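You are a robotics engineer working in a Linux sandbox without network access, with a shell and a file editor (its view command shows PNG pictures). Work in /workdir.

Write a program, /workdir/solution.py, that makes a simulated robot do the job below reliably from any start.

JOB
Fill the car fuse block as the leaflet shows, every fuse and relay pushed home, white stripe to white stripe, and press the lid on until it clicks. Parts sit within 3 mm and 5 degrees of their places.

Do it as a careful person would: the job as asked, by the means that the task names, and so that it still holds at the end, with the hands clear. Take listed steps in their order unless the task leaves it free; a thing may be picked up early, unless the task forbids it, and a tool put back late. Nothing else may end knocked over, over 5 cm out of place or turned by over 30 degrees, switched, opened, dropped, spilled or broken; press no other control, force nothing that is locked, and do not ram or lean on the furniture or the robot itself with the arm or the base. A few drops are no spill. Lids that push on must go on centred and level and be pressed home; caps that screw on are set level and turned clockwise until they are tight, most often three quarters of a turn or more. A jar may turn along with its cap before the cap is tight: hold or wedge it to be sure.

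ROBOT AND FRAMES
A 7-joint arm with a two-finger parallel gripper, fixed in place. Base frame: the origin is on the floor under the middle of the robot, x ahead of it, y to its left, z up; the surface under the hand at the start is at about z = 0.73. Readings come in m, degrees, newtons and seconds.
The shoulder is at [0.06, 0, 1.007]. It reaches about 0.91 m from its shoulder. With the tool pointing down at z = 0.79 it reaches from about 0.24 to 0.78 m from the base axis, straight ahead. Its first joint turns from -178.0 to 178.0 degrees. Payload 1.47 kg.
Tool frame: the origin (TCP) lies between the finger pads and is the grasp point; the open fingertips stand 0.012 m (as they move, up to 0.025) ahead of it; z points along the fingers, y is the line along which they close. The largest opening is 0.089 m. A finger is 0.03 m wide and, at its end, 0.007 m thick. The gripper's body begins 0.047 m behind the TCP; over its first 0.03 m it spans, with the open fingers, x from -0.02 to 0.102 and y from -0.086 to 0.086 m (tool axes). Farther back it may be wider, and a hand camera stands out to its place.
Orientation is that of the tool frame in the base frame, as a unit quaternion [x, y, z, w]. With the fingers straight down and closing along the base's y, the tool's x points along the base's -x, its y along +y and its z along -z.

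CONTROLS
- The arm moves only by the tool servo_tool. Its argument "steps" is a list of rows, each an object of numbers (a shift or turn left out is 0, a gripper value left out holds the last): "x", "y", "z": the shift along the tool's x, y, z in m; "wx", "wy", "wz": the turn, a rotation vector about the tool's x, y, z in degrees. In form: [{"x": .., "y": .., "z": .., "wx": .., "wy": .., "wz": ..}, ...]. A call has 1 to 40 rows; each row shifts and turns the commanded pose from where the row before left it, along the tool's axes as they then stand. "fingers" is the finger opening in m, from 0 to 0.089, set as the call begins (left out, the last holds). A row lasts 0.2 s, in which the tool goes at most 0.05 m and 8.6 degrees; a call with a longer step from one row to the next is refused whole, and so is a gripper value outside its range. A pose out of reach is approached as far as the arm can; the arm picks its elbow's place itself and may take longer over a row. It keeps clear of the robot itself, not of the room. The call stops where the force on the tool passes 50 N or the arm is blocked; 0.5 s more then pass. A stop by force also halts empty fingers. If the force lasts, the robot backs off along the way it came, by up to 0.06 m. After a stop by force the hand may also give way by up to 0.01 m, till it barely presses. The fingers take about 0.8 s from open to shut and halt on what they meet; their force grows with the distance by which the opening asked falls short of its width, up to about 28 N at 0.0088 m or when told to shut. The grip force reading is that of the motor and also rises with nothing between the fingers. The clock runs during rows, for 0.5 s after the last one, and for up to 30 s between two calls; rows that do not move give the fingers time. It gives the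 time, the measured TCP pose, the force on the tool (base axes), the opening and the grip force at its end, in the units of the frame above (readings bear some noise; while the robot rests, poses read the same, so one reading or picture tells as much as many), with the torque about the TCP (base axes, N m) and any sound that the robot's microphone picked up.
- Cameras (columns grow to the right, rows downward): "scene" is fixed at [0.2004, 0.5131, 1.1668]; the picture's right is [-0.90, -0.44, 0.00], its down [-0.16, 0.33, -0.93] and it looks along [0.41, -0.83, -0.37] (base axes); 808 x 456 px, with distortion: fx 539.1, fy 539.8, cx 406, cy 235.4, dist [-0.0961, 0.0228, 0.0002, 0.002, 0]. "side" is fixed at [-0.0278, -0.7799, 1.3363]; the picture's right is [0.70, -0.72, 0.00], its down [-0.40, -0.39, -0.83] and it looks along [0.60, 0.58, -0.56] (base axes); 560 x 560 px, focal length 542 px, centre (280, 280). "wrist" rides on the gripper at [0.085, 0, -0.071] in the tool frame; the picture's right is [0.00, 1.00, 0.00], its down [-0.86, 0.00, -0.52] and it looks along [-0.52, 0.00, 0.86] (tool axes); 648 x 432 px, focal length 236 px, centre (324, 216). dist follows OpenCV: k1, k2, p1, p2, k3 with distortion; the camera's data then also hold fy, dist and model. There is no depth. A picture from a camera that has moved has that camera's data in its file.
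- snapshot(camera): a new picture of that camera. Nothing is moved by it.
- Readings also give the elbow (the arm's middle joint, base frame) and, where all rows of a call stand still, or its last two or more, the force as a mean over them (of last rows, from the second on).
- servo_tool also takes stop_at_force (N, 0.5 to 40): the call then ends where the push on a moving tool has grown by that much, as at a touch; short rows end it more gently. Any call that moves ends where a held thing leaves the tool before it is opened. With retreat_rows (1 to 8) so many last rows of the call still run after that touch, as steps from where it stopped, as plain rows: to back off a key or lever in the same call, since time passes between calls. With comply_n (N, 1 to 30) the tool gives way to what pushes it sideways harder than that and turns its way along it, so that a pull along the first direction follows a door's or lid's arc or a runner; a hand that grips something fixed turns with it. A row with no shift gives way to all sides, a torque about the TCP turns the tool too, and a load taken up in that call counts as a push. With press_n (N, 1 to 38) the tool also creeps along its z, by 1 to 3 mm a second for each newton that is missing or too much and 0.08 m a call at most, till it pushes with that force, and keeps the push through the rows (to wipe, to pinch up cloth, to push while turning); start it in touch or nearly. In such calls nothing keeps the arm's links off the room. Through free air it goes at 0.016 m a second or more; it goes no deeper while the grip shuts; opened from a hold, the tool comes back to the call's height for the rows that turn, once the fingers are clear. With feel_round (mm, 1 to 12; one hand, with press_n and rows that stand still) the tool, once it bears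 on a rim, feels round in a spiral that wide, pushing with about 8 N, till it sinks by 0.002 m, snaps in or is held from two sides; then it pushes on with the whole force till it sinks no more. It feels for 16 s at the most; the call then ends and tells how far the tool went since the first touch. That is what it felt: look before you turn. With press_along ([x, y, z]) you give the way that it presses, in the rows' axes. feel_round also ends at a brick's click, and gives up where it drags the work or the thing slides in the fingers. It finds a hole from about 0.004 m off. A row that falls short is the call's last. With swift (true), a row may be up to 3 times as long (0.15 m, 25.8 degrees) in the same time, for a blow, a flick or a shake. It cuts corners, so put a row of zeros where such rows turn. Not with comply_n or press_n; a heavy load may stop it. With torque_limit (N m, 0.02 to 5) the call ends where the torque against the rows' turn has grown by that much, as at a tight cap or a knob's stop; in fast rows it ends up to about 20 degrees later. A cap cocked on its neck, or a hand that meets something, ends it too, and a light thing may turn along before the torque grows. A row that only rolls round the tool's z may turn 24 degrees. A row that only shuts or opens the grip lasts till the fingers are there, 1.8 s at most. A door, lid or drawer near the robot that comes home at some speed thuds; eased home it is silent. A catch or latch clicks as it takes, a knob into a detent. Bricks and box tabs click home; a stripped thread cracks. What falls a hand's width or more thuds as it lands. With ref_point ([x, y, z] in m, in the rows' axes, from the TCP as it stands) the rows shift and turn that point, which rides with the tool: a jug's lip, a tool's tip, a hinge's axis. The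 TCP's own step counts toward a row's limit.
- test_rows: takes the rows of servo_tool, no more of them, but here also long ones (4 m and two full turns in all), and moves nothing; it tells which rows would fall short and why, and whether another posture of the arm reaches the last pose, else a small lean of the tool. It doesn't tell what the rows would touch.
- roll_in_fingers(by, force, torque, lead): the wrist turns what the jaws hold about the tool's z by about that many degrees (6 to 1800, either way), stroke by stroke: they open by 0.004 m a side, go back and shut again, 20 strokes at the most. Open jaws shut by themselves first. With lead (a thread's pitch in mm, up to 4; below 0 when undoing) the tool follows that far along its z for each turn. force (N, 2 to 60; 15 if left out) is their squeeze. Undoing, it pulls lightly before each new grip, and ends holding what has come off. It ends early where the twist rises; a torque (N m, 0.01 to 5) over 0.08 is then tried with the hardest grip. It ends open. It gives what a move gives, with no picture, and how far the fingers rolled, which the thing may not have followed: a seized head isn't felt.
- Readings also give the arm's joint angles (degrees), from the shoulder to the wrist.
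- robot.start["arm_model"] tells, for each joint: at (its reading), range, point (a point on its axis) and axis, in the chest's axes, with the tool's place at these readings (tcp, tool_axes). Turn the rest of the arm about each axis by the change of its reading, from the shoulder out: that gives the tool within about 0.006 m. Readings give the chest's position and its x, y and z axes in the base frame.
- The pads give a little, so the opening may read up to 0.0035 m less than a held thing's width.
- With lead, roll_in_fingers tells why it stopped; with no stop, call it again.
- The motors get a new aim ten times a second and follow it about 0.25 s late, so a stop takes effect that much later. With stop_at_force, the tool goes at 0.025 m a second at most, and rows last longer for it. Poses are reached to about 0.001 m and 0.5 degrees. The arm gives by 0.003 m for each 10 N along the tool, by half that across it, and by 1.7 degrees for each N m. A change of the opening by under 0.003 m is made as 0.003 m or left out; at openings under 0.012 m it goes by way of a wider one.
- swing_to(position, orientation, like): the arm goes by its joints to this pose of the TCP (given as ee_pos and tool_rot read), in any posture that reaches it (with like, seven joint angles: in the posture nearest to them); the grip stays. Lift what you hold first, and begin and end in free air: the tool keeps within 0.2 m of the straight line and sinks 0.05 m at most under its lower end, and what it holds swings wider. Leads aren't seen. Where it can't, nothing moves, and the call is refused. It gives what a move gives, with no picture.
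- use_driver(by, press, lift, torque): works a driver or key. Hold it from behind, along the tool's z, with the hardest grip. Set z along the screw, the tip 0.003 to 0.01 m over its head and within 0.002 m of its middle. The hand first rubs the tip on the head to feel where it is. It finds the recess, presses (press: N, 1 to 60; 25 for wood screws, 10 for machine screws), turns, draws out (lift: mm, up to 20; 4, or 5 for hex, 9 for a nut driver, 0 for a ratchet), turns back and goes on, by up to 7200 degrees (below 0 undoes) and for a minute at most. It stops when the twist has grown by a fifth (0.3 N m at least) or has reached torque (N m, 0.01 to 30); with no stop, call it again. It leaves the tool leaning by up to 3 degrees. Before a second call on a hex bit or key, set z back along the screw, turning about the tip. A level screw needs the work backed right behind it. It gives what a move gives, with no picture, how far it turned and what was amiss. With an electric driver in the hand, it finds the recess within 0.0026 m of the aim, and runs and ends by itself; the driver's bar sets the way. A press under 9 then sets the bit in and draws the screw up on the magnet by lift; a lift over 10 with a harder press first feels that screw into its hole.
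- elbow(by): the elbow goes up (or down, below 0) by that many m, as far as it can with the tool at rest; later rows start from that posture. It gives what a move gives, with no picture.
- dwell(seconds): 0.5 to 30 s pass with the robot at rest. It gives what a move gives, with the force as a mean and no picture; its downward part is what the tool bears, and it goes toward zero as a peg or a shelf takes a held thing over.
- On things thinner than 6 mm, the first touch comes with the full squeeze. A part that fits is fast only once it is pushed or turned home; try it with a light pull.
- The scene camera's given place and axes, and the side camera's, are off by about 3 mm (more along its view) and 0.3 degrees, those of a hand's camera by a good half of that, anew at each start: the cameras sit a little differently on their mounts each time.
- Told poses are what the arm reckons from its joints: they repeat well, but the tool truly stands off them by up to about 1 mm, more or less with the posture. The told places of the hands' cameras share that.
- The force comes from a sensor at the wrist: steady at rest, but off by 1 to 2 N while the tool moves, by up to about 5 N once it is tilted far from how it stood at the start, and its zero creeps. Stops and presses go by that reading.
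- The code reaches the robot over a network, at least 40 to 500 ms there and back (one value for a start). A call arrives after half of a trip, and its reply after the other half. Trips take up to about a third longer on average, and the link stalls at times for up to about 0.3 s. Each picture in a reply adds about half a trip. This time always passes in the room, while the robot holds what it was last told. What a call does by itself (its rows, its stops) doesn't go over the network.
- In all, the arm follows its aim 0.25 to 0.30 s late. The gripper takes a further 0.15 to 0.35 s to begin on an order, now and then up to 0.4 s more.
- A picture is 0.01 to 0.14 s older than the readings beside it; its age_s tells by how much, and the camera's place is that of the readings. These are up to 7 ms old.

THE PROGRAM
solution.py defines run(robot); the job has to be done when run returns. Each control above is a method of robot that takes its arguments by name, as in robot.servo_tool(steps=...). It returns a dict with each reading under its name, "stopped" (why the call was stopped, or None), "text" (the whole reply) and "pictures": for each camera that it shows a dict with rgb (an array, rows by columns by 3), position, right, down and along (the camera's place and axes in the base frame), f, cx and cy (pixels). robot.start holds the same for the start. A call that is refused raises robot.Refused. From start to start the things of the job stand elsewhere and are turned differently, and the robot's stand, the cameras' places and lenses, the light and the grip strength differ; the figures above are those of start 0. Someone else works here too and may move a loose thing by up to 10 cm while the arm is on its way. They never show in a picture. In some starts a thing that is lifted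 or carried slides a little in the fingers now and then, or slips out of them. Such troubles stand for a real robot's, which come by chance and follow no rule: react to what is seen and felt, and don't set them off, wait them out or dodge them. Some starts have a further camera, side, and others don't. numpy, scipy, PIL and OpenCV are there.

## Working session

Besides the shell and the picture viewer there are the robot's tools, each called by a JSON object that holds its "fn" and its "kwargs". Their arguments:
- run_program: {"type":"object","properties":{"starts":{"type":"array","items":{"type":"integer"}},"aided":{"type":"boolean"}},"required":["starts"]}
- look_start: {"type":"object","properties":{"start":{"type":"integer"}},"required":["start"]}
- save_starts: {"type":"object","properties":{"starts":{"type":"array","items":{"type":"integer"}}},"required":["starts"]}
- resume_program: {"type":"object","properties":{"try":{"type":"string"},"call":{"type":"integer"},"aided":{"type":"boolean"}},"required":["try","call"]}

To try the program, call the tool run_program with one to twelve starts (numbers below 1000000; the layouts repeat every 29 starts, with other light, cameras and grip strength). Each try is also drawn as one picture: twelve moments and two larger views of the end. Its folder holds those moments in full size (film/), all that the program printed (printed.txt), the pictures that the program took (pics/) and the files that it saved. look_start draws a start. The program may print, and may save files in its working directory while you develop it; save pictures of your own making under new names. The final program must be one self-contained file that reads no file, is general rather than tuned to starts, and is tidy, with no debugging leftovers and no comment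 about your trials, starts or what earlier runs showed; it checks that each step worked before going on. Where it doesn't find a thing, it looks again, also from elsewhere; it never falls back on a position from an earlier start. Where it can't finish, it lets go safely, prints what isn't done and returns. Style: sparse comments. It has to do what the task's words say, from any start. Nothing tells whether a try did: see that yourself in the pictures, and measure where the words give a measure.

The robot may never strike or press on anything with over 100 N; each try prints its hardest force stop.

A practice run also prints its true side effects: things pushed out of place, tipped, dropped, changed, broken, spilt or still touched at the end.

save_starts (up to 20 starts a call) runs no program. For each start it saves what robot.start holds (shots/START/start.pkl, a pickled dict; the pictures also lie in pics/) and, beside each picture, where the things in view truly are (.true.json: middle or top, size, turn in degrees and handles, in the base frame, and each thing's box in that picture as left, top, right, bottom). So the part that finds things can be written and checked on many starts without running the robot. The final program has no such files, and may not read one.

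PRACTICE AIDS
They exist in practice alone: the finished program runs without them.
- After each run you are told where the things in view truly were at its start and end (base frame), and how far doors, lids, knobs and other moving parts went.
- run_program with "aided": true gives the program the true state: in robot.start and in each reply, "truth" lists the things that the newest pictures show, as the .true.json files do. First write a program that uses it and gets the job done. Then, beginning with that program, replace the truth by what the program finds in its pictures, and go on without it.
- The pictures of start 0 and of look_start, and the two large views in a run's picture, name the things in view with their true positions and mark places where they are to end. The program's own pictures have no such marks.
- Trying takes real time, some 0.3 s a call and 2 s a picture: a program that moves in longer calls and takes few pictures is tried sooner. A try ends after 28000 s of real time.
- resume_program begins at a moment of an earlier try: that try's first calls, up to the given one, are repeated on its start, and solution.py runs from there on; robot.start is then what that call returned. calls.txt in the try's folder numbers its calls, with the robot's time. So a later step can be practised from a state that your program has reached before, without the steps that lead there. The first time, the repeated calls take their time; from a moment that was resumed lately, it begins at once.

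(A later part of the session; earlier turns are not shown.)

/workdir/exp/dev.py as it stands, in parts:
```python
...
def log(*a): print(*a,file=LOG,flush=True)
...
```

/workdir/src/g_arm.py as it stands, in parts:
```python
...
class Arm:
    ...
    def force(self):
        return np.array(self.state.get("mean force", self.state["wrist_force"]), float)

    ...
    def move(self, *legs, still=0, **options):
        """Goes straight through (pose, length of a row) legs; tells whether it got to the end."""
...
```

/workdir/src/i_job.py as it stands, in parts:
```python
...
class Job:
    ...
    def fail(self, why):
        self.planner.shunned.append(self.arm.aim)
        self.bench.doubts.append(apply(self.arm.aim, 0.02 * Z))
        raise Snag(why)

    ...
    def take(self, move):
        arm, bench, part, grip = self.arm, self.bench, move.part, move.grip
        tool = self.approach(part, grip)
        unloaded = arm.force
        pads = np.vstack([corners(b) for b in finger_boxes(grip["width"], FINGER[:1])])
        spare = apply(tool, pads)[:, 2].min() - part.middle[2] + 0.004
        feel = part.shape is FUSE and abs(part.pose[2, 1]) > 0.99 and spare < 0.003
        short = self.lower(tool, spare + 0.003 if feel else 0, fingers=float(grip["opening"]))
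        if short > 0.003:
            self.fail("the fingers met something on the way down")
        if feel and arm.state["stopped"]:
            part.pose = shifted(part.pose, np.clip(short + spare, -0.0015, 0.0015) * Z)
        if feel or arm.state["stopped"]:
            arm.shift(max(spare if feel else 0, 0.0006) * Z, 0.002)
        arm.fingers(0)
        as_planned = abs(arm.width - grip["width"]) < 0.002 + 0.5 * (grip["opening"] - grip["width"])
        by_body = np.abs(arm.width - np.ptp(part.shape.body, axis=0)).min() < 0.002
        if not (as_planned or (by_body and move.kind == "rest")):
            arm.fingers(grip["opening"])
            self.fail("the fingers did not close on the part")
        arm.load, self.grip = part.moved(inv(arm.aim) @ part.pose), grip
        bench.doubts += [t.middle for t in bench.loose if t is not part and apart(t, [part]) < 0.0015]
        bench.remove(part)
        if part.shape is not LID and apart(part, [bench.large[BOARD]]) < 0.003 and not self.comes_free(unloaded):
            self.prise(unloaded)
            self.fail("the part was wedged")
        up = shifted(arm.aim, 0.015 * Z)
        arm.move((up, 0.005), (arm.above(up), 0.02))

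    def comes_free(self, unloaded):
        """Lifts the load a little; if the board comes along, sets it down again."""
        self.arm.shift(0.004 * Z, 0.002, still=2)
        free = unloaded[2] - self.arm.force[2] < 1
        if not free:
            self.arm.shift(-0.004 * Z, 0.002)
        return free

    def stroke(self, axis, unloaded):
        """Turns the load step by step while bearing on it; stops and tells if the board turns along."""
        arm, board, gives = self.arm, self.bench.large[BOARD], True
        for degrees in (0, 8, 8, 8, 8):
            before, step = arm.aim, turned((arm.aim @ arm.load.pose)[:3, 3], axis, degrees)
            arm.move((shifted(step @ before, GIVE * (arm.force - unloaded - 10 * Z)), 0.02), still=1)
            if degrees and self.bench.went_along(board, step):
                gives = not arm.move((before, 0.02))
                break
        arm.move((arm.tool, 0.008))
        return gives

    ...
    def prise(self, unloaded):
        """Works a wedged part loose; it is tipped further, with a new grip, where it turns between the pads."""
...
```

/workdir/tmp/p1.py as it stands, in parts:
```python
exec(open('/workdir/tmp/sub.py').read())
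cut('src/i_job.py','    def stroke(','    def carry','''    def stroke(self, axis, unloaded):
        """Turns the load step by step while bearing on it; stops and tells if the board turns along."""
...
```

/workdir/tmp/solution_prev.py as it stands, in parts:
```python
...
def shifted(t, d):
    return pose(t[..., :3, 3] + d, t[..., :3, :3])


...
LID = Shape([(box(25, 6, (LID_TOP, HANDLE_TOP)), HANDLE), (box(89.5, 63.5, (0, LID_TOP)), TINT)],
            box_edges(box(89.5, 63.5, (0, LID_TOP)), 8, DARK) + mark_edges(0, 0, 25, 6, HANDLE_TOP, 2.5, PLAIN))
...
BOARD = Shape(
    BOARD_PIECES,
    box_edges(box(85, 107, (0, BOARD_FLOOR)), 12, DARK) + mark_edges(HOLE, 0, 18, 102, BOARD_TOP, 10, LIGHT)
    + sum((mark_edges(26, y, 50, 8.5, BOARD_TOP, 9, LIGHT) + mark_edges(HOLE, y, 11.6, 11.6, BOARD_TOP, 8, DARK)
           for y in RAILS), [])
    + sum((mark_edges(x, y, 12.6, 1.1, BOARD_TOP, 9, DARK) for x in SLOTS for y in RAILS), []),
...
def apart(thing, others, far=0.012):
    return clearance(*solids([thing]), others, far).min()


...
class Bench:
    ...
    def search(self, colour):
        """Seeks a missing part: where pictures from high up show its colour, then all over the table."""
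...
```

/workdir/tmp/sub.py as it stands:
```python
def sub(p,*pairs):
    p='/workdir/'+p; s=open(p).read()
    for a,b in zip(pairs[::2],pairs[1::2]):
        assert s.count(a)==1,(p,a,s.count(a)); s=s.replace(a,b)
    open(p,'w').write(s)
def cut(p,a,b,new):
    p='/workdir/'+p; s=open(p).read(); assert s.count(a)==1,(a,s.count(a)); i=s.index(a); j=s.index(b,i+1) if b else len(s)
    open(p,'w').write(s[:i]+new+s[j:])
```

```bash
cd /workdir && tmp/G 049_start20 "MOVE|SNAG|LOCATE|tracked|lay_down" 150 | sed -n 8,50p
```

```text
167:MOVE seat 0.13 <black [575.5 218.7 749. ] t0 y23> lean 0,0 w28 g0.06 -> [508.2 -261.2 770. ]
208:MOVE seat 0.11 <red [621.6 -10.2 758.8] t0 y0> lean 0,0 w9 g0.06 -> [516.4 -221.1 770. ]
250:SNAG the part was wedged
254: 341.2 travel<lay_down [642. -8.9 839.7] F [0.5 -0.4 -3.1] w 9.0 [0 71 -4 25 4 114 0] FELLSHORT row 2 (row 2: the arm is stretched; short by 0.025
255:SNAG a pose is out of reach
256: 345.5 travel<lay_down [512.2 341.5 815.2] F [0.8 -0.3 -1.9] w 9.0 [33 60 5 49 -3 101 3]
257: 347.4 lower<lay_down {sf: 3} [512.5 341.5 793. ] F [0.1 -0.5 -2.1] w 9.0 stopped in row 5 
282:SNAG the block, board or lid is not to be seen
316:LOCATE <board [378.3 261.2 742.2] t0 y-55> [-262.3 -228.6 0. ][0. 0. 34.7]
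317: tracked <board [378.3 261.2 742.2] t0 y-55> [-262.3 -228.6 0. ][0. 0. 34.7]
360:LOCATE <board [470.7 324.1 742.2] t0 y-55> [0.7 111.9 0. ][0. 0. 0.]
361: tracked <board [470.7 324.1 742.2] t0 y-55> [0.7 111.9 0. ][0. 0. 0.]
388:MOVE seat 0.69 <yellow [475. 365.3 751.7] t47 y35> lean -47,0 w29 g0.23 -> [475.2 -212.7 770. ]
394:SNAG the fingers met something on the way down
457:MOVE seat 1.28 <yellow [467.3 359.7 751.9] t46 y37> lean 46,0 w29 g0.57 -> [475.2 -212.7 770. ]
483:MOVE slot 1.52 <red [499.8 333. 771.8] t61 y34> lean 9,70 w9 g0.22 -> [445.4 311.5 754.2]
506:SNAG the part was wedged
510: 769.6 travel<lay_down [520.3 348.4 867.8] F [0.1 0. -0.9] w 9.0 [54 52 -32 60 22 96 -8]
511:SNAG a pose is out of reach
512: 777.4 travel<lay_down [440.2 -423.1 823.2] F [0.3 0.1 -0.4] w 9.0 [-19 59 -51 67 37 93 -17]
513: 781.2 lower<lay_down {sf: 3} [440.1 -422.7 772.6] F [0.4 -0.1 -0.1] w 9.0 stopped in row 13
536:MOVE slot 1.90 <orange [731.9 -13. 734. ] t87 y-179> lean -37,50 w29 g0.51 -> [571.7 325.7 754.2]
557:MOVE seat 0.15 <orange [571.7 325.7 758.8] t0 y125> lean 0,0 w9 g0.06 -> [434. -204.3 770. ]
583:MOVE slot 1.39 <red [422.8 -401.8 744.8] t90 y36> lean -20,70 w9 g0.16 -> [445.4 311.5 754.2]
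605:MOVE seat 0.11 <red [445.4 311.5 758.8] t0 y125> lean 0,0 w9 g0.06 -> [516.4 -221.1 770. ]
632:MOVE slot 2.31 <green [646.2 117.4 734. ] t87 y-114> lean 57,-30 w29 g0.80 -> [571.7 325.7 754.2]
658:MOVE seat 0.11 <green [571.7 325.7 758.8] t0 y125> lean 0,0 w9 g0.06 -> [557.5 -229.4 770. ]
689:MOVE slot 1.75 <yellow [606.2 107.8 734. ] t87 y-139> lean 57,-30 w29 g0.44 -> [479.5 262.1 754.2]
709:MOVE seat 0.11 <yellow [479.5 262.1 758.8] t0 y-55> lean 0,0 w9 g0.06 -> [564.1 -197. 770. ]
735:MOVE slot 1.77 <blue [507.3 119. 734. ] t87 y-77> lean 57,-30 w29 g0.44 -> [479.5 262.1 754.2]
755:MOVE seat 0.13 <blue [479.5 262.1 758.8] t0 y-55> lean 0,0 w9 g0.06 -> [481.8 -180.2 770. ]
781:MOVE rest 3.19 <orange [508.2 261.5 743. ] t87 y-148> lean 3,0 w34 g0.57 -> [596.4 195.1 734.7]
799:LOCATE <board [468.6 324.1 742.2] t0 y-55> [-1.3 -1.8 0. ][0. 0. 0.2]
800: tracked <board [468.6 324.1 742.2] t0 y-55> [-1.3 -1.8 0. ][0. 0. 0.2]
809:MOVE slot 1.68 <orange [592.1 193.6 734.7] t90 y-70> lean 60,-30 w29 g0.44 -> [477.6 262.2 754.2]
838:MOVE seat 0.11 <orange [477.6 262.2 758.8] t0 y-55> lean 0,0 w9 g0.06 -> [523. -188.6 770. ]
864:MOVE rest 3.48 <green [433.3 268.2 743. ] t87 y-145> lean 3,0 w34 g0.57 -> [596.4 195.1 734.7]
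882:LOCATE <board [470.3 324.5 742.2] t0 y-55> [0.7 1.6 0. ][0. 0. 0.6]
891:MOVE slot 1.71 <green [592.1 193.6 734.7] t90 y-70> lean 60,-30 w29 g0.37 -> [479.9 262.6 754.2]
914:MOVE seat 0.13 <green [479.9 262.6 758.8] t0 y-55> lean 0,0 w9 g0.06 -> [440.6 -171.9 770. ]
954:LOCATE <lid [620.4 -432.8 758.2] t0 y-160> [-0.1 -0.2 0.2][0. 0. -0.1]
955:MOVE seat 0.36 <lid [620.4 -432.8 758.2] t0 y-160> lean 0,0 w12 g0.05 -> [495. -220.9 763. ]
```

View /workdir/runs/049_start20/film.png

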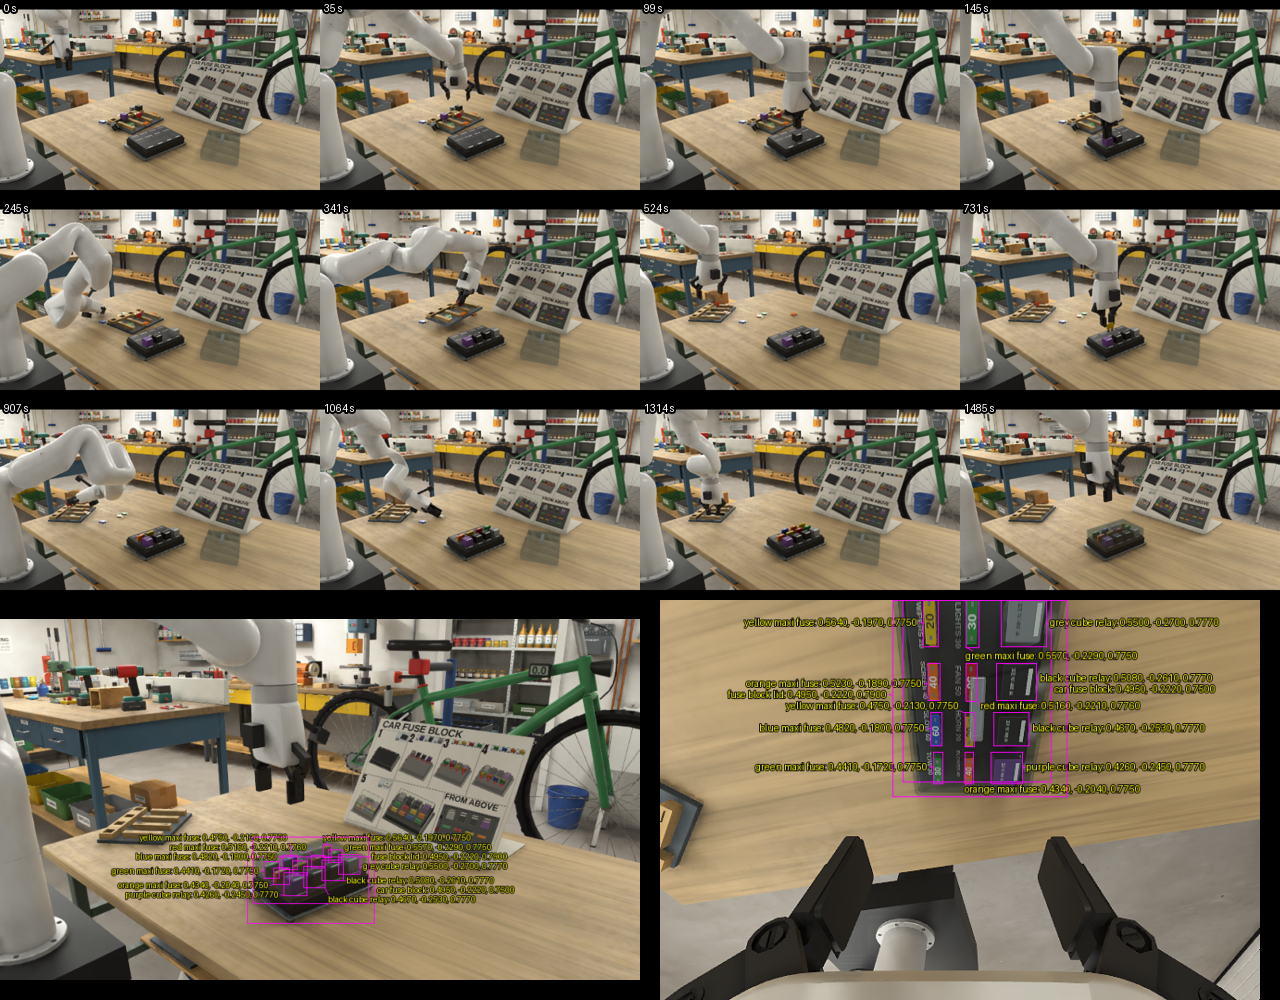

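```bash
cd /workdir && python3 - <<'EOF'
exec(open('/workdir/tmp/sub.py').read())
cut('src/i_job.py','    def comes_free(','    def stroke(','''    def comes_free(self, unloaded):
        """Lifts the load a little; if the board comes along, sets it down again."""
        arm, down = self.arm, self.arm.aim
        for lift in (0.004, 0.009, 0.015):
            arm.move((shifted(down, lift * Z), 0.002), still=2)
            if unloaded[2] - arm.force[2] > 1:
                arm.move((down, 0.002))
                return False
        return True

''')
sub('src/i_job.py','''        if part.shape is not LID and apart(part, [bench.large[BOARD]]) < 0.003 and not self.comes_free(unloaded):
            self.prise(unloaded)
            self.fail("the part was wedged")
        up = shifted(arm.aim, 0.015 * Z)
''','''        up = shifted(arm.aim, 0.015 * Z)
        if part.shape is not LID and apart(part, [bench.large[BOARD]]) < 0.003 and not self.comes_free(unloaded):
            self.prise(unloaded)
            self.fail("the part was wedged")
''')
EOF
tmp/L 049_start18 636 652 150; grep -n -B2 -A8 "things have moved" runs/049_start{3,5,6,12,19,25,27}/log.txt | grep -E "unsighted|RECOUNT" | sed 's/  */ /g; s/runs.049_//; s/log.txt//' | cut -c1-250
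```

```text
 1003.5 bear<enter [340.8 558.4 801. ] F [ 1.1 2.3 12.5] w 8.5 heard: snap
 1004.5 bear<enter [340.7 558.5 801. ] F [ 0.6 1.7 -1.2] w 8.5 
 1005.7 fingers<release {f: 0.0149} [340.8 558.3 802.2] F [-0.1 0.6 0.2] w 14.5 
 1007.3 withdraw<release [340.8 558.5 851.1] F [0. 0.1 0.5] w 14.5 
MOVE drag 4.09 <green [215.8 733.6 733. ] t87 y73> lean 10,10 w0 g0.17 -> [211.7 684.9 732.8]
 1014.2 travel<approach {f: 0.0889} [231.2 742.9 854.5] F [-0.2 -0. 1.1] w 88.7 [78 70 -4 27 4 72 48]
 1015.0 travel<approach [231.1 742.8 854.2] F [-0.3 0.2 0.8] w 88.7 [78 70 -4 27 4 72 48]
SNAG a pose is out of reach
 1016.4 withdraw<recover [232.2 740.1 873.3] F [-0.4 0.4 0.6] w 88.7 
MOVE drag 4.28 <yellow [ 89.1 659.3 746.9] t89 y-123> lean 0,0 w0 g0.00 -> [107.4 660.8 746.7]
 1022.8 travel<approach {f: 0.0889} [ 82.2 660.2 837.5] F [-0.1 0.3 1. ] w 88.7 [ 96 45 -12 72 9 62 101]
 pic 84 look<approach
 1027.4 lower<drag {sf: 3, f: 0.0} [ 84.1 661. 771.7] F [-0.7 0.1 3. ] w 0.0 
 short -6.0
SNAG the fingertips missed the part
 1029.4 withdraw<recover [ 83.3 660.4 850. ] F [-0.1 -0.2 1. ] w 0.0 
 1030.9 travel<face {f: 0.0889} [100.6 652.1 853.1] F [-0.1 -0. 1.2] w 88.7 [ 99 48 -16 66 3 70 113]
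start3/-295- unsighted <orange [503.7 599.1 737.3] t100 y157> pic 40
start3/-296- unsighted <red [551.9 536.1 738.4] t103 y135> pic 40
start3/-305-RECOUNT [506.1 604.7 736.2] old [<orange [503.7 599.1 737.3] t100 y157>] new [<orange [508.6 605.8 733.8] t87 y153>] missing []
start3/-309- unsighted <red [551.9 536.1 738.4] t103 y135> pic 44
start3/-318-RECOUNT [556.2 540.4 737.1] old [<red [551.9 536.1 738.4] t103 y135>] new [<red [559.1 542.5 737. ] t101 y135>] missing []
start3/-791- unsighted <yellow [445.3 583.2 737.8] t85 y-39> pic 103
start3/-800-RECOUNT [441.3 578.5 738.3] old [<yellow [445.3 583.2 737.8] t85 y-39>] new [<yellow [442.2 587.1 733.8] t87 y-44>] missing []
start5/-830- unsighted <green [564.8 439.3 742.7] t87 y44> pic 118
start5/-839-RECOUNT [569.1 434.9 743. ] old [<green [564.8 439.3 742.7] t87 y44>] new [<green [569.7 436.7 742.7] t87 y44>] missing []
start6/-611- unsighted <green [517.9 362.7 736.3] t98 y-158> pic 83
start6/-620-RECOUNT [515.6 368.4 735.4] old [<green [517.9 362.7 736.3] t98 y-158>] new [<green [517. 362.2 736.6] t98 y-148>] missing []
start12/-765- unsighted <yellow [660.1 22.3 742.5] t87 y1> pic 116
start12/-774-RECOUNT [660.2 16.1 742.8] old [<yellow [660.1 22.3 742.5] t87 y1>] new [<yellow [662.6 -81.7 741.9] t118 y1>] missing []
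start19/-882- unsighted <yellow [184.1 782.6 734.2] t87 y-91> pic 123
start19/-891-RECOUNT [177.9 782.7 734.5] old [<yellow [184.1 782.6 734.2] t87 y-91>] new [<yellow [276.9 737.5 734.2] t87 y-139>] missing []
start25/-313- unsighted <green [481.5 3.6 737. ] t78 y41> pic 47
start25/-600- unsighted <yellow [500.5 -57.3 733.6] t87 y121> pic 81
start25/-601- unsighted <green [477.3 3.9 733.6] t88 y39> pic 81
start25/-610-RECOUNT [505.9 -54.1 733.8] old [<yellow [500.5 -57.3 733.6] t87 y121>, <green [477.3 3.9 733.6] t88 y39>] new [<yellow [499.9 -62. 733.6] t87 y120>, <green [470.7 4.4 733.6] t87 y44>] missing []
start25/-748- unsighted <blue [727.1 20.5 737.9] t85 y-171> pic 102
start25/-757-RECOUNT [726.3 26.6 738.4] old [<blue [727.1 20.5 737.9] t85 y-171>] new [<blue [734.3 20.5 733.6] t87 y-179>] missing []
start27/-682- unsighted <yellow [262.8 528.6 734.6] t90 y-21> pic 82
start27/-691-RECOUNT [260.6 522.8 734.6] old [<yellow [262.8 528.6 734.6] t90 y-21>] new [<yellow [264. 529.9 733.9] t87 y-10>] missing []
```

```bash
cd /workdir && cat > tmp/lifts.py <<'EOF'
import glob,re,sys,numpy as np
num=lambda s:np.array(re.findall(r'-?[\d.]+',s),float)
F=lambda l:num(re.search(r'F \[(.*?)\]',l).group(1))
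a=[];b=[]
for f in sorted(glob.glob('/workdir/runs/*/log.txt')):
    r=f.split('/')[-2]
    if r<sys.argv[1]: continue
    L=open(f).read().split('\n'); z=None
    for i,l in enumerate(L):
        if 'travel<approach' in l: z=F(l)[2]
        if 'comes_free<take' in l and 'comes_free' not in L[i-1]: a.append(z-F(l)[2])
        if ' take<perform' in l and 'lid' not in last: b.append(z-F(l)[2])
        if l.startswith('MOVE'): last=l
print(np.histogram(a,np.arange(-2,4,.2))[0],len(a)); print(np.sort(a)[-14:].round(1))
EOF
python3 tmp/lifts.py 032
```

```text
[  0   0   0   0   0   0   1   0   2  42 149 122  51   8   0   0   0   0
   0   7   8   5   3   1   2   0   1   1   0] 403
[2.1 2.2 2.2 2.3 2.3 2.3 2.4 2.5 2.5 2.6 2.8 2.8 3.3 3.4]
```

```bash
cd /workdir && cat src/a_base.py; sed -n 1,90p src/c_shapes.py; sed -n 132,160p src/c_shapes.py; cat src/d_view.py; awk 'length>120{print FILENAME":"FNR": "length}' src/*.py
```

```text
"""Fills the car fuse block as the leaflet shows and presses its lid on."""
import contextlib
import itertools
import re
from collections import Counter, namedtuple

import cv2
import numpy as np
from scipy import ndimage, sparse
from scipy.spatial.transform import Rotation

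MM = 0.001
X, Y, Z = np.eye(3)


# ---------------------------------------------------------------- poses

def unit(v):
    v = np.asarray(v, float)
    return v / (np.linalg.norm(v, axis=-1, keepdims=True) + 1e-12)


def rot(axis, degrees):
    """Rotation matrix (or a stack of them) about a unit axis."""
    a = np.radians(np.asarray(degrees, float))[..., None, None]
    k = np.array([[0, -axis[2], axis[1]], [axis[2], 0, -axis[0]], [-axis[1], axis[0], 0]])
    return np.eye(3) + np.sin(a) * k + (1 - np.cos(a)) * (k @ k)


def pose(p=(0, 0, 0), r=np.eye(3)):
    p, r = np.asarray(p, float), np.asarray(r, float)
    t = np.zeros(np.broadcast_shapes(p.shape[:-1], r.shape[:-2]) + (4, 4))
    t[..., :3, :3], t[..., :3, 3], t[..., 3, 3] = r, p, 1
    return t


def inv(t):
    r = np.swapaxes(t[..., :3, :3], -1, -2)
    return pose(-(r @ t[..., :3, 3:])[..., 0], r)


def apply(t, points):
    return np.asarray(points, float) @ t[:3, :3].T + t[:3, 3]


def apply_all(ts, points):
    return points @ np.swapaxes(ts[..., :3, :3], -1, -2) + ts[..., None, :3, 3]


def shifted(t, d):
    return pose(t[..., :3, 3] + d, t[..., :3, :3])


def turned(point, axis, degrees):
    """The turn about an axis through a point."""
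    return pose(point, rot(axis, degrees)) @ pose(-point)


def nudged(t, d):
    """Shifts t by d[:3] and turns it in place by the rotation vector d[3:]."""
    return pose(t[:3, 3] + d[:3], cv2.Rodrigues(np.asarray(d[3:], float))[0] @ t[:3, :3])


def rotvec(r):
    return Rotation.from_matrix(r).as_rotvec()


def gap(a, b):
    """Distance and angle in degrees between two poses."""
    return np.linalg.norm(a[:3, 3] - b[:3, 3]), np.degrees(np.linalg.norm(rotvec(a[:3, :3].T @ b[:3, :3])))


def alike(a, b, distance, degrees):
    return bool(np.all(np.less(gap(a, b), (distance, degrees))))


def between(a, b, n):
    """The poses after each of n even steps from a to b."""
    s = np.arange(1, n + 1)[:, None] / n
    turns = Rotation.from_rotvec(s * rotvec(a[:3, :3].T @ b[:3, :3])).as_matrix()
    return pose(a[:3, 3] + s * (b - a)[:3, 3], a[:3, :3] @ turns)


def turn_between(axis, a, b):
    """Degrees about axis that take a to b."""
    a = a - (a @ axis)[..., None] * axis
    b = b - (b @ axis)[..., None] * axis
    return np.degrees(np.arctan2(np.cross(a, b) @ axis, (a * b).sum(-1)))


def wrap(degrees):
    return (degrees + 180) % 360 - 180


DOWN = np.diag([-1.0, 1.0, -1.0])


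# ---------------------------------------------------------------- colours

(TABLE, RAIL, BASE, BLOCK, TINT, HANDLE, METAL, WHITE,
 GREY, BLACK, PURPLE, GREEN, RED, YELLOW, ORANGE, BLUE, OTHER, BODY) = range(18)
NAMES = dict(zip(range(GREY, OTHER), "grey black purple green red yellow orange blue".split()))
COLOURS = np.float32([
    (184, 154, 113), (205, 166, 109), (70, 75, 76), (64, 62, 63), (122, 110, 86), (127, 128, 124), (150, 142, 130),
    (228, 222, 216), (155, 152, 153), (46, 44, 44), (110, 68, 137), (44, 146, 61), (197, 35, 28), (227, 185, 16),
    (228, 113, 18), (38, 90, 184)])
GLOSS = (12, 12, 22, 35, 10, 25, 130, 20, 30, 22, 30, 50, 50, 50, 50, 50)
CELLS = (80, 60, 27)


def colour_cell(rgb):
    r, g, b = np.moveaxis(np.log(rgb + 12), -1, 0)
    axes = (np.arcsinh((r - g - 0.08) / 0.15) / 0.08 + 38, np.arcsinh((b - g + 0.1) / 0.25) / 0.09 + 36,
            (r + g + b - 7.5) / 0.36)
    return np.ravel_multi_index([a.astype(int) for a in axes], CELLS, "clip").astype(np.int32)


def colour_odds(n=80000):
    """How likely each colour cell is for each material, under shade, warm bounce light, glare and grain."""
    rng = np.random.default_rng(0)
    odds = []
    for material, (colour, gloss) in enumerate(zip(COLOURS, GLOSS)):
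        shaded = rng.random((n, 1)) < (0.1 if material in (TINT, HANDLE) else 0.4)
        darkest = {RAIL: 0.15, BASE: 0.15, GREY: 0.47}.get(material, 0.35)
        light = np.where(shaded, rng.uniform(darkest, 1, (n, 1)), rng.normal(1, 0.12, (n, 1)))
        warm = 1 + rng.random((n, 1)) * (1.1 - light).clip(material == METAL, 1) * [0.25, 0, -0.35]
        glare = rng.exponential(gloss, (n, 1)) * (rng.random((n, 1)) < 0.5) * [1.03, 1, 0.98]
        rgb = np.hypot(colour * light * warm, glare).clip(0, 252) * rng.normal(1, [0.012, 0.005, 0.025], (n, 3))
        cells = colour_cell((rgb + rng.normal(0, 1.2, (n, 3))).clip(0))
        odds.append(ndimage.gaussian_filter(np.bincount(cells, minlength=np.prod(CELLS)).reshape(CELLS) / n, 0.8))
    stray = ndimage.gaussian_filter(np.mean(odds, 0), 3) + 1e-6
    odds = [each + 0.1 * ndimage.gaussian_filter(each, (3, 3, 1.5)) + 0.02 * stray for each in odds]
    return np.float32(odds + [stray]).reshape(OTHER + 1, -1)


ODDS = colour_odds()
EVIDENCE = np.log(ODDS / (ODDS + ODDS[OTHER]))


# ---------------------------------------------------------------- shapes (sizes in mm)

OUTLINE, PLAIN, LIGHT, DARK = range(4)


def box(*spans):
    """Low and high corner in m; a single number is a half width."""
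    return np.array([(-s, s) if np.isscalar(s) else sorted(s) for s in spans]).T * MM


def corners(b):
    return np.array(list(itertools.product(*b.T)))


def edge_points(a, b, step, out, faces, kind):
    """Rows of point, tangent, outward direction, the two faces' normals and the kind of edge."""
    n = max(1, round(np.linalg.norm(b - a) / (step * MM)))
    return [np.r_[a + (b - a) * (i + 0.5) / n, unit(b - a), out, faces[0], faces[1], kind] for i in range(n)]


def box_edges(b, step, kind=PLAIN):
    rows = []
    for i, s, t in itertools.product(range(3), (0, 1), (0, 1)):
        j, k = (i + 1) % 3, (i + 2) % 3
        ends = b.copy()
        ends[:, j], ends[:, k] = b[s, j], b[t, k]
        faces = np.eye(3)[j] * (2 * s - 1), np.eye(3)[k] * (2 * t - 1)
        rows += edge_points(*ends, step, faces[0] + faces[1], faces, kind)
    return rows


def mark_edges(x, y, half_x, half_y, z, step, kind):
    """Edges of a rectangle on a face that looks along z."""
    rows = []
    for out, along, far, half in ((X, Y, half_x, half_y), (Y, X, half_y, half_x)):
        for side in (out, -out):
            mid = (np.array([x, y, z]) + side * far) * MM
            rows += edge_points(mid - along * half * MM, mid + along * half * MM, step, side, (Z, Z), kind)
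    return rows


def blade_edges(b):
    thin = np.argmin(b[1] - b[0])
    return [row for row in box_edges(b, 5) if row[3 + thin] == 0 and row[2] < -MM]



RAILS, SLOTS, HOLE = (-84, -28, 28, 84), (-4, 56), -62
RAISED = BOARD_FLOOR, BOARD_TOP = 9, 24
BOARD_PIECES = ([(box(85, 107, (0, BOARD_FLOOR)), BASE)]
                + [(box((-24, 76), (y - 8.5, y + 8.5), RAISED), RAIL) for y in RAILS]
                + [(box(x, 102, RAISED), RAIL) for x in ((-80, -73.5), (-50.5, -44))]
                + [(box((-80, -44), y, RAISED), RAIL)
                   for y in ((-102, -95.5), (-72.5, -39.5), (-16.5, 16.5), (39.5, 72.5), (95.5, 102))])
BOARD = Shape(
    BOARD_PIECES,
    box_edges(box(85, 107, (0, BOARD_FLOOR)), 12, DARK) + mark_edges(HOLE, 0, 18, 102, BOARD_TOP, 10, LIGHT)
    + sum((mark_edges(26, y, 50, 8.5, BOARD_TOP, 9, LIGHT) + mark_edges(HOLE, y, 11.6, 11.6, BOARD_TOP, 8, DARK)
           for y in RAILS), [])
    + sum((mark_edges(x, y, 12.6, 1.1, BOARD_TOP, 9, DARK) for x in SLOTS for y in RAILS), []),
    [box(85, 107, (0, 8))] + [b for b, _ in BOARD_PIECES[1:]])


class Thing:
    def __init__(self, shape, at, colour=OTHER):
        self.shape, self.pose, self.colour, self.trusted = shape, at, colour, False

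    @property
    def middle(self):
        return apply(self.pose, self.shape.middle)

    def moved(self, to):
        return Thing(self.shape, to, self.colour)


# ---------------------------------------------------------------- pictures

CAMERA_AXES = rot(Y, -31.16) @ rot(Z, 90)
MOUNT = pose([0.085, 0, -0.071], CAMERA_AXES)
TOLD_MOUNT = pose([0.08654, -0.00098, -0.07104], CAMERA_AXES)
WIDE = 0.0889


def fingertip(width):
    """How far the fingertips stand ahead of the TCP at an opening."""
    return np.sqrt(0.055 ** 2 - (width / 2 - 0.009) ** 2) - 0.03


def finger_boxes(width, steps):
    """Boxes of both fingers from steps of half width, span outward, and span back from the tip."""
    half, tip = width / 2 / MM, fingertip(width) / MM
    return [box(x, (s * (half + c), s * (half + d)), (tip - a, tip - b)) for x, c, d, a, b in steps for s in (1, -1)]


def hand_outline(width):
    boxes = finger_boxes(width, [(15.5, -0.4, 8.6, 0.5, 41), (9, 0, 15, 9, 44), (13, 5, 23, 38, 80), (9, 9, 34, 48, 80),
                                 (9, 9, 50, 58, 90)])
    return Shape([(b, OTHER) for b in boxes + [box((-20, 30), 55, (-47, -70))]], [])


def told_camera(picture):
    axes = np.array([picture["right"], picture["down"], picture["along"]]).T
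    return pose(picture["position"], Rotation.from_matrix(axes).as_matrix())


class Eye:
    """The wrist camera, balanced on the table's colour and placed by how it sees the open fingers."""

    def __init__(self, pictures):
        some = np.vstack([p["rgb"][:380:3, ::3].reshape(-1, 3) for p in pictures]) + 0.5
        r, g, b = some.T
        wood = (r > 90) & (r / b > 1.35) & (r / b < 2.1) & (r / g > 1.08) & (r / g < 1.35)
        self.gain = np.float32(COLOURS[TABLE] / np.median(some[wood], 0) if wood.any() else 1)
        pads = finger_boxes(WIDE, [(14.65, 0.2, 8, 1.2, 33)])
        edges = np.array([row for b in pads for row in box_edges(b, 2, DARK) if row[2] > b[0, 2] + 1e-4])
        shifts = pose(np.array(list(itertools.product((0, -2, 2), repeat=3))) * MM)
        shifts, score = fit([self.view(p, MOUNT) for p in pictures], edges, shifts, (4, 3, 2, 1.5, 1.5), SHIFT)
        self.mount = inv(shifts[np.argmax(score - 20 * np.linalg.norm(shifts[:, :3, 3], axis=1))]) @ MOUNT

    def view(self, picture, camera):
        rgb = cv2.GaussianBlur(picture["rgb"] * self.gain, (0, 0), 0.6)
        return View(rgb, colour_cell(rgb), camera, picture["f"], np.array([picture["cx"], picture["cy"]]) - 0.5,
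                    np.full(rgb.shape[:2], 9, np.float32), np.full(rgb.shape[:2], TABLE, np.uint8))

    def develop(self, picture, width):
        tool = told_camera(picture) @ inv(TOLD_MOUNT)
        return self.view(picture, tool @ self.mount).behind([Thing(hand_outline(width), tool)])


class View:
    """A picture with its camera, and the depth and material of the known things in it."""

    def __init__(self, rgb, cell, camera, f, centre, depth, label):
        self.rgb, self.cell, self.camera, self.f, self.centre = rgb, cell, camera, f, centre
        self.depth, self.label, self.share = depth, label, None

    def project(self, points):
        p = (points - self.camera[:3, 3]) @ self.camera[:3, :3]
        return self.centre + self.f * p[..., :2] / np.maximum(p[..., 2:], 0.005), p[..., 2]

    def sees(self, points, slack=0.002):
        uv, z = self.project(points)
        h, w = self.depth.shape
        u, v = np.rint(uv[..., 0]).astype(int), np.rint(uv[..., 1]).astype(int)
        inside = (u > 1) & (u < w - 2) & (v > 1) & (v < h - 2) & (z > 0.02)
        return inside & (z < self.depth[v.clip(0, h - 1), u.clip(0, w - 1)] + slack)

    def window(self, points):
        uv, z = self.project(points)
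        size = self.depth.shape[::-1]
        low, high = np.clip(uv.min(0), 0, size).astype(int), np.clip(uv.max(0) + 2, 0, size).astype(int)
        return (low, high) if z.max() > 0.01 and (high - low).min() > 0 else None

    def around(self, point, radius):
        """The piece of the picture that shows a ball, or None."""
        window = self.window(point + corners(np.array([[-1.0] * 3, [1.0] * 3])) * radius)
        if window is None or (window[1] - window[0]).min() < 12:
            return None
        low, high = window
        cut = np.s_[low[1]:high[1], low[0]:high[0]]
        return View(self.rgb[cut].copy(), self.cell[cut], self.camera, self.f, self.centre - low,
                    self.depth[cut], self.label[cut])

    def behind(self, things):
        """The same picture with these things drawn into its depth and material."""
        depth, label = self.depth.copy(), self.label.copy()
        for thing in things:
            t = thing.pose
            if self.window(apply(t, thing.shape.corners)) is None:
                continue
            local = (inv(t) @ self.camera).astype(np.float32)
            for b, material in thing.shape.pieces:
                window = self.window(apply(t, corners(b)))
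                if window is None:
                    continue
                low, high = window
                u, v = (((np.arange(low[i], high[i]) - self.centre[i]) / self.f).astype(np.float32) for i in (0, 1))
                near, far = np.float32(0), np.float32(9)
                for row, ends in zip(local, b.T.astype(np.float32)):
                    slope = 1 / (row[0] * u + (row[1] * v + row[2])[:, None] + np.float32(1e-12))
                    a, c = (ends[0] - row[3]) * slope, (ends[1] - row[3]) * slope
                    near, far = np.maximum(near, np.minimum(a, c)), np.minimum(far, np.maximum(a, c))
                cut = np.s_[low[1]:high[1], low[0]:high[0]]
                hit = (near < far) & (near < depth[cut])
                depth[cut][hit], label[cut][hit] = near[hit], thing.colour if material == BODY else material
        return View(self.rgb, self.cell, self.camera, self.f, self.centre, depth, label)

    def seeking(self, colour):
        """Notes for each pixel how far this colour explains it better than what is known to be there."""
        rivals = [m for m in (TABLE, RAIL, OTHER, *NAMES) if m != colour and {m, colour} != {BLACK, BLOCK}]
        rivals += [TINT] * 3 * (colour == HANDLE)
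        odds = ODDS[colour][self.cell]
        self.share = odds / (odds + ODDS[self.label, self.cell] + 0.3 * ODDS[rivals].sum(0)[self.cell])
        return self


def sample(image, uv):
    flat = uv.reshape(-1, uv.shape[-2], 2).astype(np.float32)
    rows = [cv2.remap(image, flat[i:i + 30000], None, cv2.INTER_LINEAR, borderMode=cv2.BORDER_REPLICATE)
            for i in range(0, len(flat), 30000)]
    return np.concatenate(rows).reshape(uv.shape[:-1] + image.shape[2:])


def match_edges(view, edges, poses, reach):
    """Seeks each visible model edge along its normal, up to reach pixels away.

    Gives for each: the pose's index, the point, its pixels per metre of shift, the offset found, and its strength.
    """
    turn = np.swapaxes(poses[:, :3, :3], 1, 2)
    points = apply_all(poses, edges[:, :3])
    rays = edges[:, :3] - apply_all(inv(poses), view.camera[None, :3, 3])
    front = [(rays * edges[:, i:i + 3]).sum(-1) < 0 for i in (9, 12)]
    flat = (edges[:, 9:12] == edges[:, 12:15]).all(1)
    crease = front[0] & front[1] & ~flat
    h, e = np.nonzero((front[0] | front[1]) & ~(crease & (edges[:, 15] != OUTLINE)) & view.sees(points))
    if not len(h):
        return h, np.zeros((0, 3)), np.zeros((0, 3)), np.zeros(0), np.zeros(0)
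    points, kind = points[h, e], np.where(crease[h, e], PLAIN, edges[e, 15])[:, None]
    plane = np.cross(rays[h, e], edges[e, 3:6])
    plane *= np.where((plane * edges[e, 6:9]).sum(1) < 0, -1, 1)[:, None]
    plane = np.einsum("ni,nij->nj", plane, turn[h])
    normal = plane @ view.camera[:3, :2]
    length = np.linalg.norm(normal, axis=1, keepdims=True) + 1e-12
    uv, z = view.project(points)
    steps = np.arange(-np.ceil(reach) - 2, np.ceil(reach) + 3)
    line = uv[:, None] + steps[:, None] * (normal / length)[:, None]
    colour = np.sqrt(sample(view.rgb, line) + 8)
    change = colour[:, 2:] - colour[:, :-2]
    size = np.sqrt((change ** 2).sum(-1))
    rise = change.sum(-1) * 0.58
    size = np.where(kind == LIGHT, -rise, np.where(kind == DARK, rise, size))
    before, here, after = size[:, :-2], size[:, 1:-1], size[:, 2:]
    strength = np.where((here >= before) & (here >= after) & (here > 0), here ** 2 / (here ** 2 + 1), 0)
    if view.share is not None:
        share = sample(view.share, line)
        inner, outer = share[:, :-4], share[:, 4:]
        strength *= np.where(kind == OUTLINE, 0.15 + 0.85 * inner * (1 - 0.8 * outer),
                             np.where(crease[h, e, None], 0.1 + 0.5 * inner * outer, 0.6))
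    best = (strength * np.exp(-0.7 * (steps[2:-2] / reach) ** 2)).argmax(1)
    pick = np.arange(len(best)), best
    bend = np.minimum(before[pick] - 2 * here[pick] + after[pick], -1e-6)
    offset = steps[2:-2][best] + np.clip((before[pick] - after[pick]) / (2 * bend), -0.5, 0.5)
    return h, points, plane / length * (view.f / z)[:, None], offset, strength[pick]


FREE = np.eye(6)
SHIFT = FREE[:3]
LEVEL = FREE[[0, 1, 2, 5]]
FLAT = FREE[[0, 1, 5]]


def fit(views, edges, poses, reaches, freedom=FREE, hold=0.0):
    """Draws a stack of poses onto the pictures' edges; gives them with the share of edges that agree."""
    poses, n = poses.copy(), len(freedom)
    pivot = edges[:, :3].mean(0)
    size = np.linalg.norm(edges[:, :3] - pivot, axis=1).mean()
    gone = np.zeros((len(poses), n))
    for reach in reaches:
        middle = apply_all(poses, pivot[None])[:, 0]
        found = zip(*(match_edges(view, edges, poses, reach) for view in views))
        h, points, slope, offset, strength = map(np.concatenate, found)
        rows = np.c_[slope, np.cross(points - middle[h], slope) / size] @ freedom.T * MM
        owner = sparse.csr_matrix((np.ones(len(h)), (h, np.arange(len(h)))), (len(poses), len(h)))
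        left = offset
        for scale in (reach, reach / 2, reach / 4):
            weighted = rows * (strength / (1 + (left / scale) ** 2))[:, None]
            normal = (owner @ (weighted[:, :, None] * rows[:, None]).reshape(-1, n * n)).reshape(-1, n, n)
            pull = owner @ (weighted * offset[:, None]) - hold * gone
            step = np.linalg.solve(normal + (0.3 + hold) * np.eye(n), pull[..., None])[..., 0]
            left = offset - (rows * step[h]).sum(1)
        gone += step
        step = step @ freedom * MM
        poses[:, :3, :3] = Rotation.from_rotvec(step[:, 3:] / size).as_matrix() @ poses[:, :3, :3]
        poses[:, :3, 3] = middle + step[:, :3] - poses[:, :3, :3] @ pivot
    return poses, owner @ (strength * np.exp(-left ** 2 / 2)) / (owner @ np.ones(len(h)) + 5)
src/e_find.py:40: 123
src/e_find.py:52: 121
src/e_find.py:175: 122
src/f_plan.py:22: 126
src/f_plan.py:45: 124
src/f_plan.py:278: 121
src/f_plan.py:281: 121
src/g_arm.py:135: 123
src/g_arm.py:168: 126
src/g_arm.py:187: 122
src/h_bench.py:179: 124
src/i_job.py:112: 124
```

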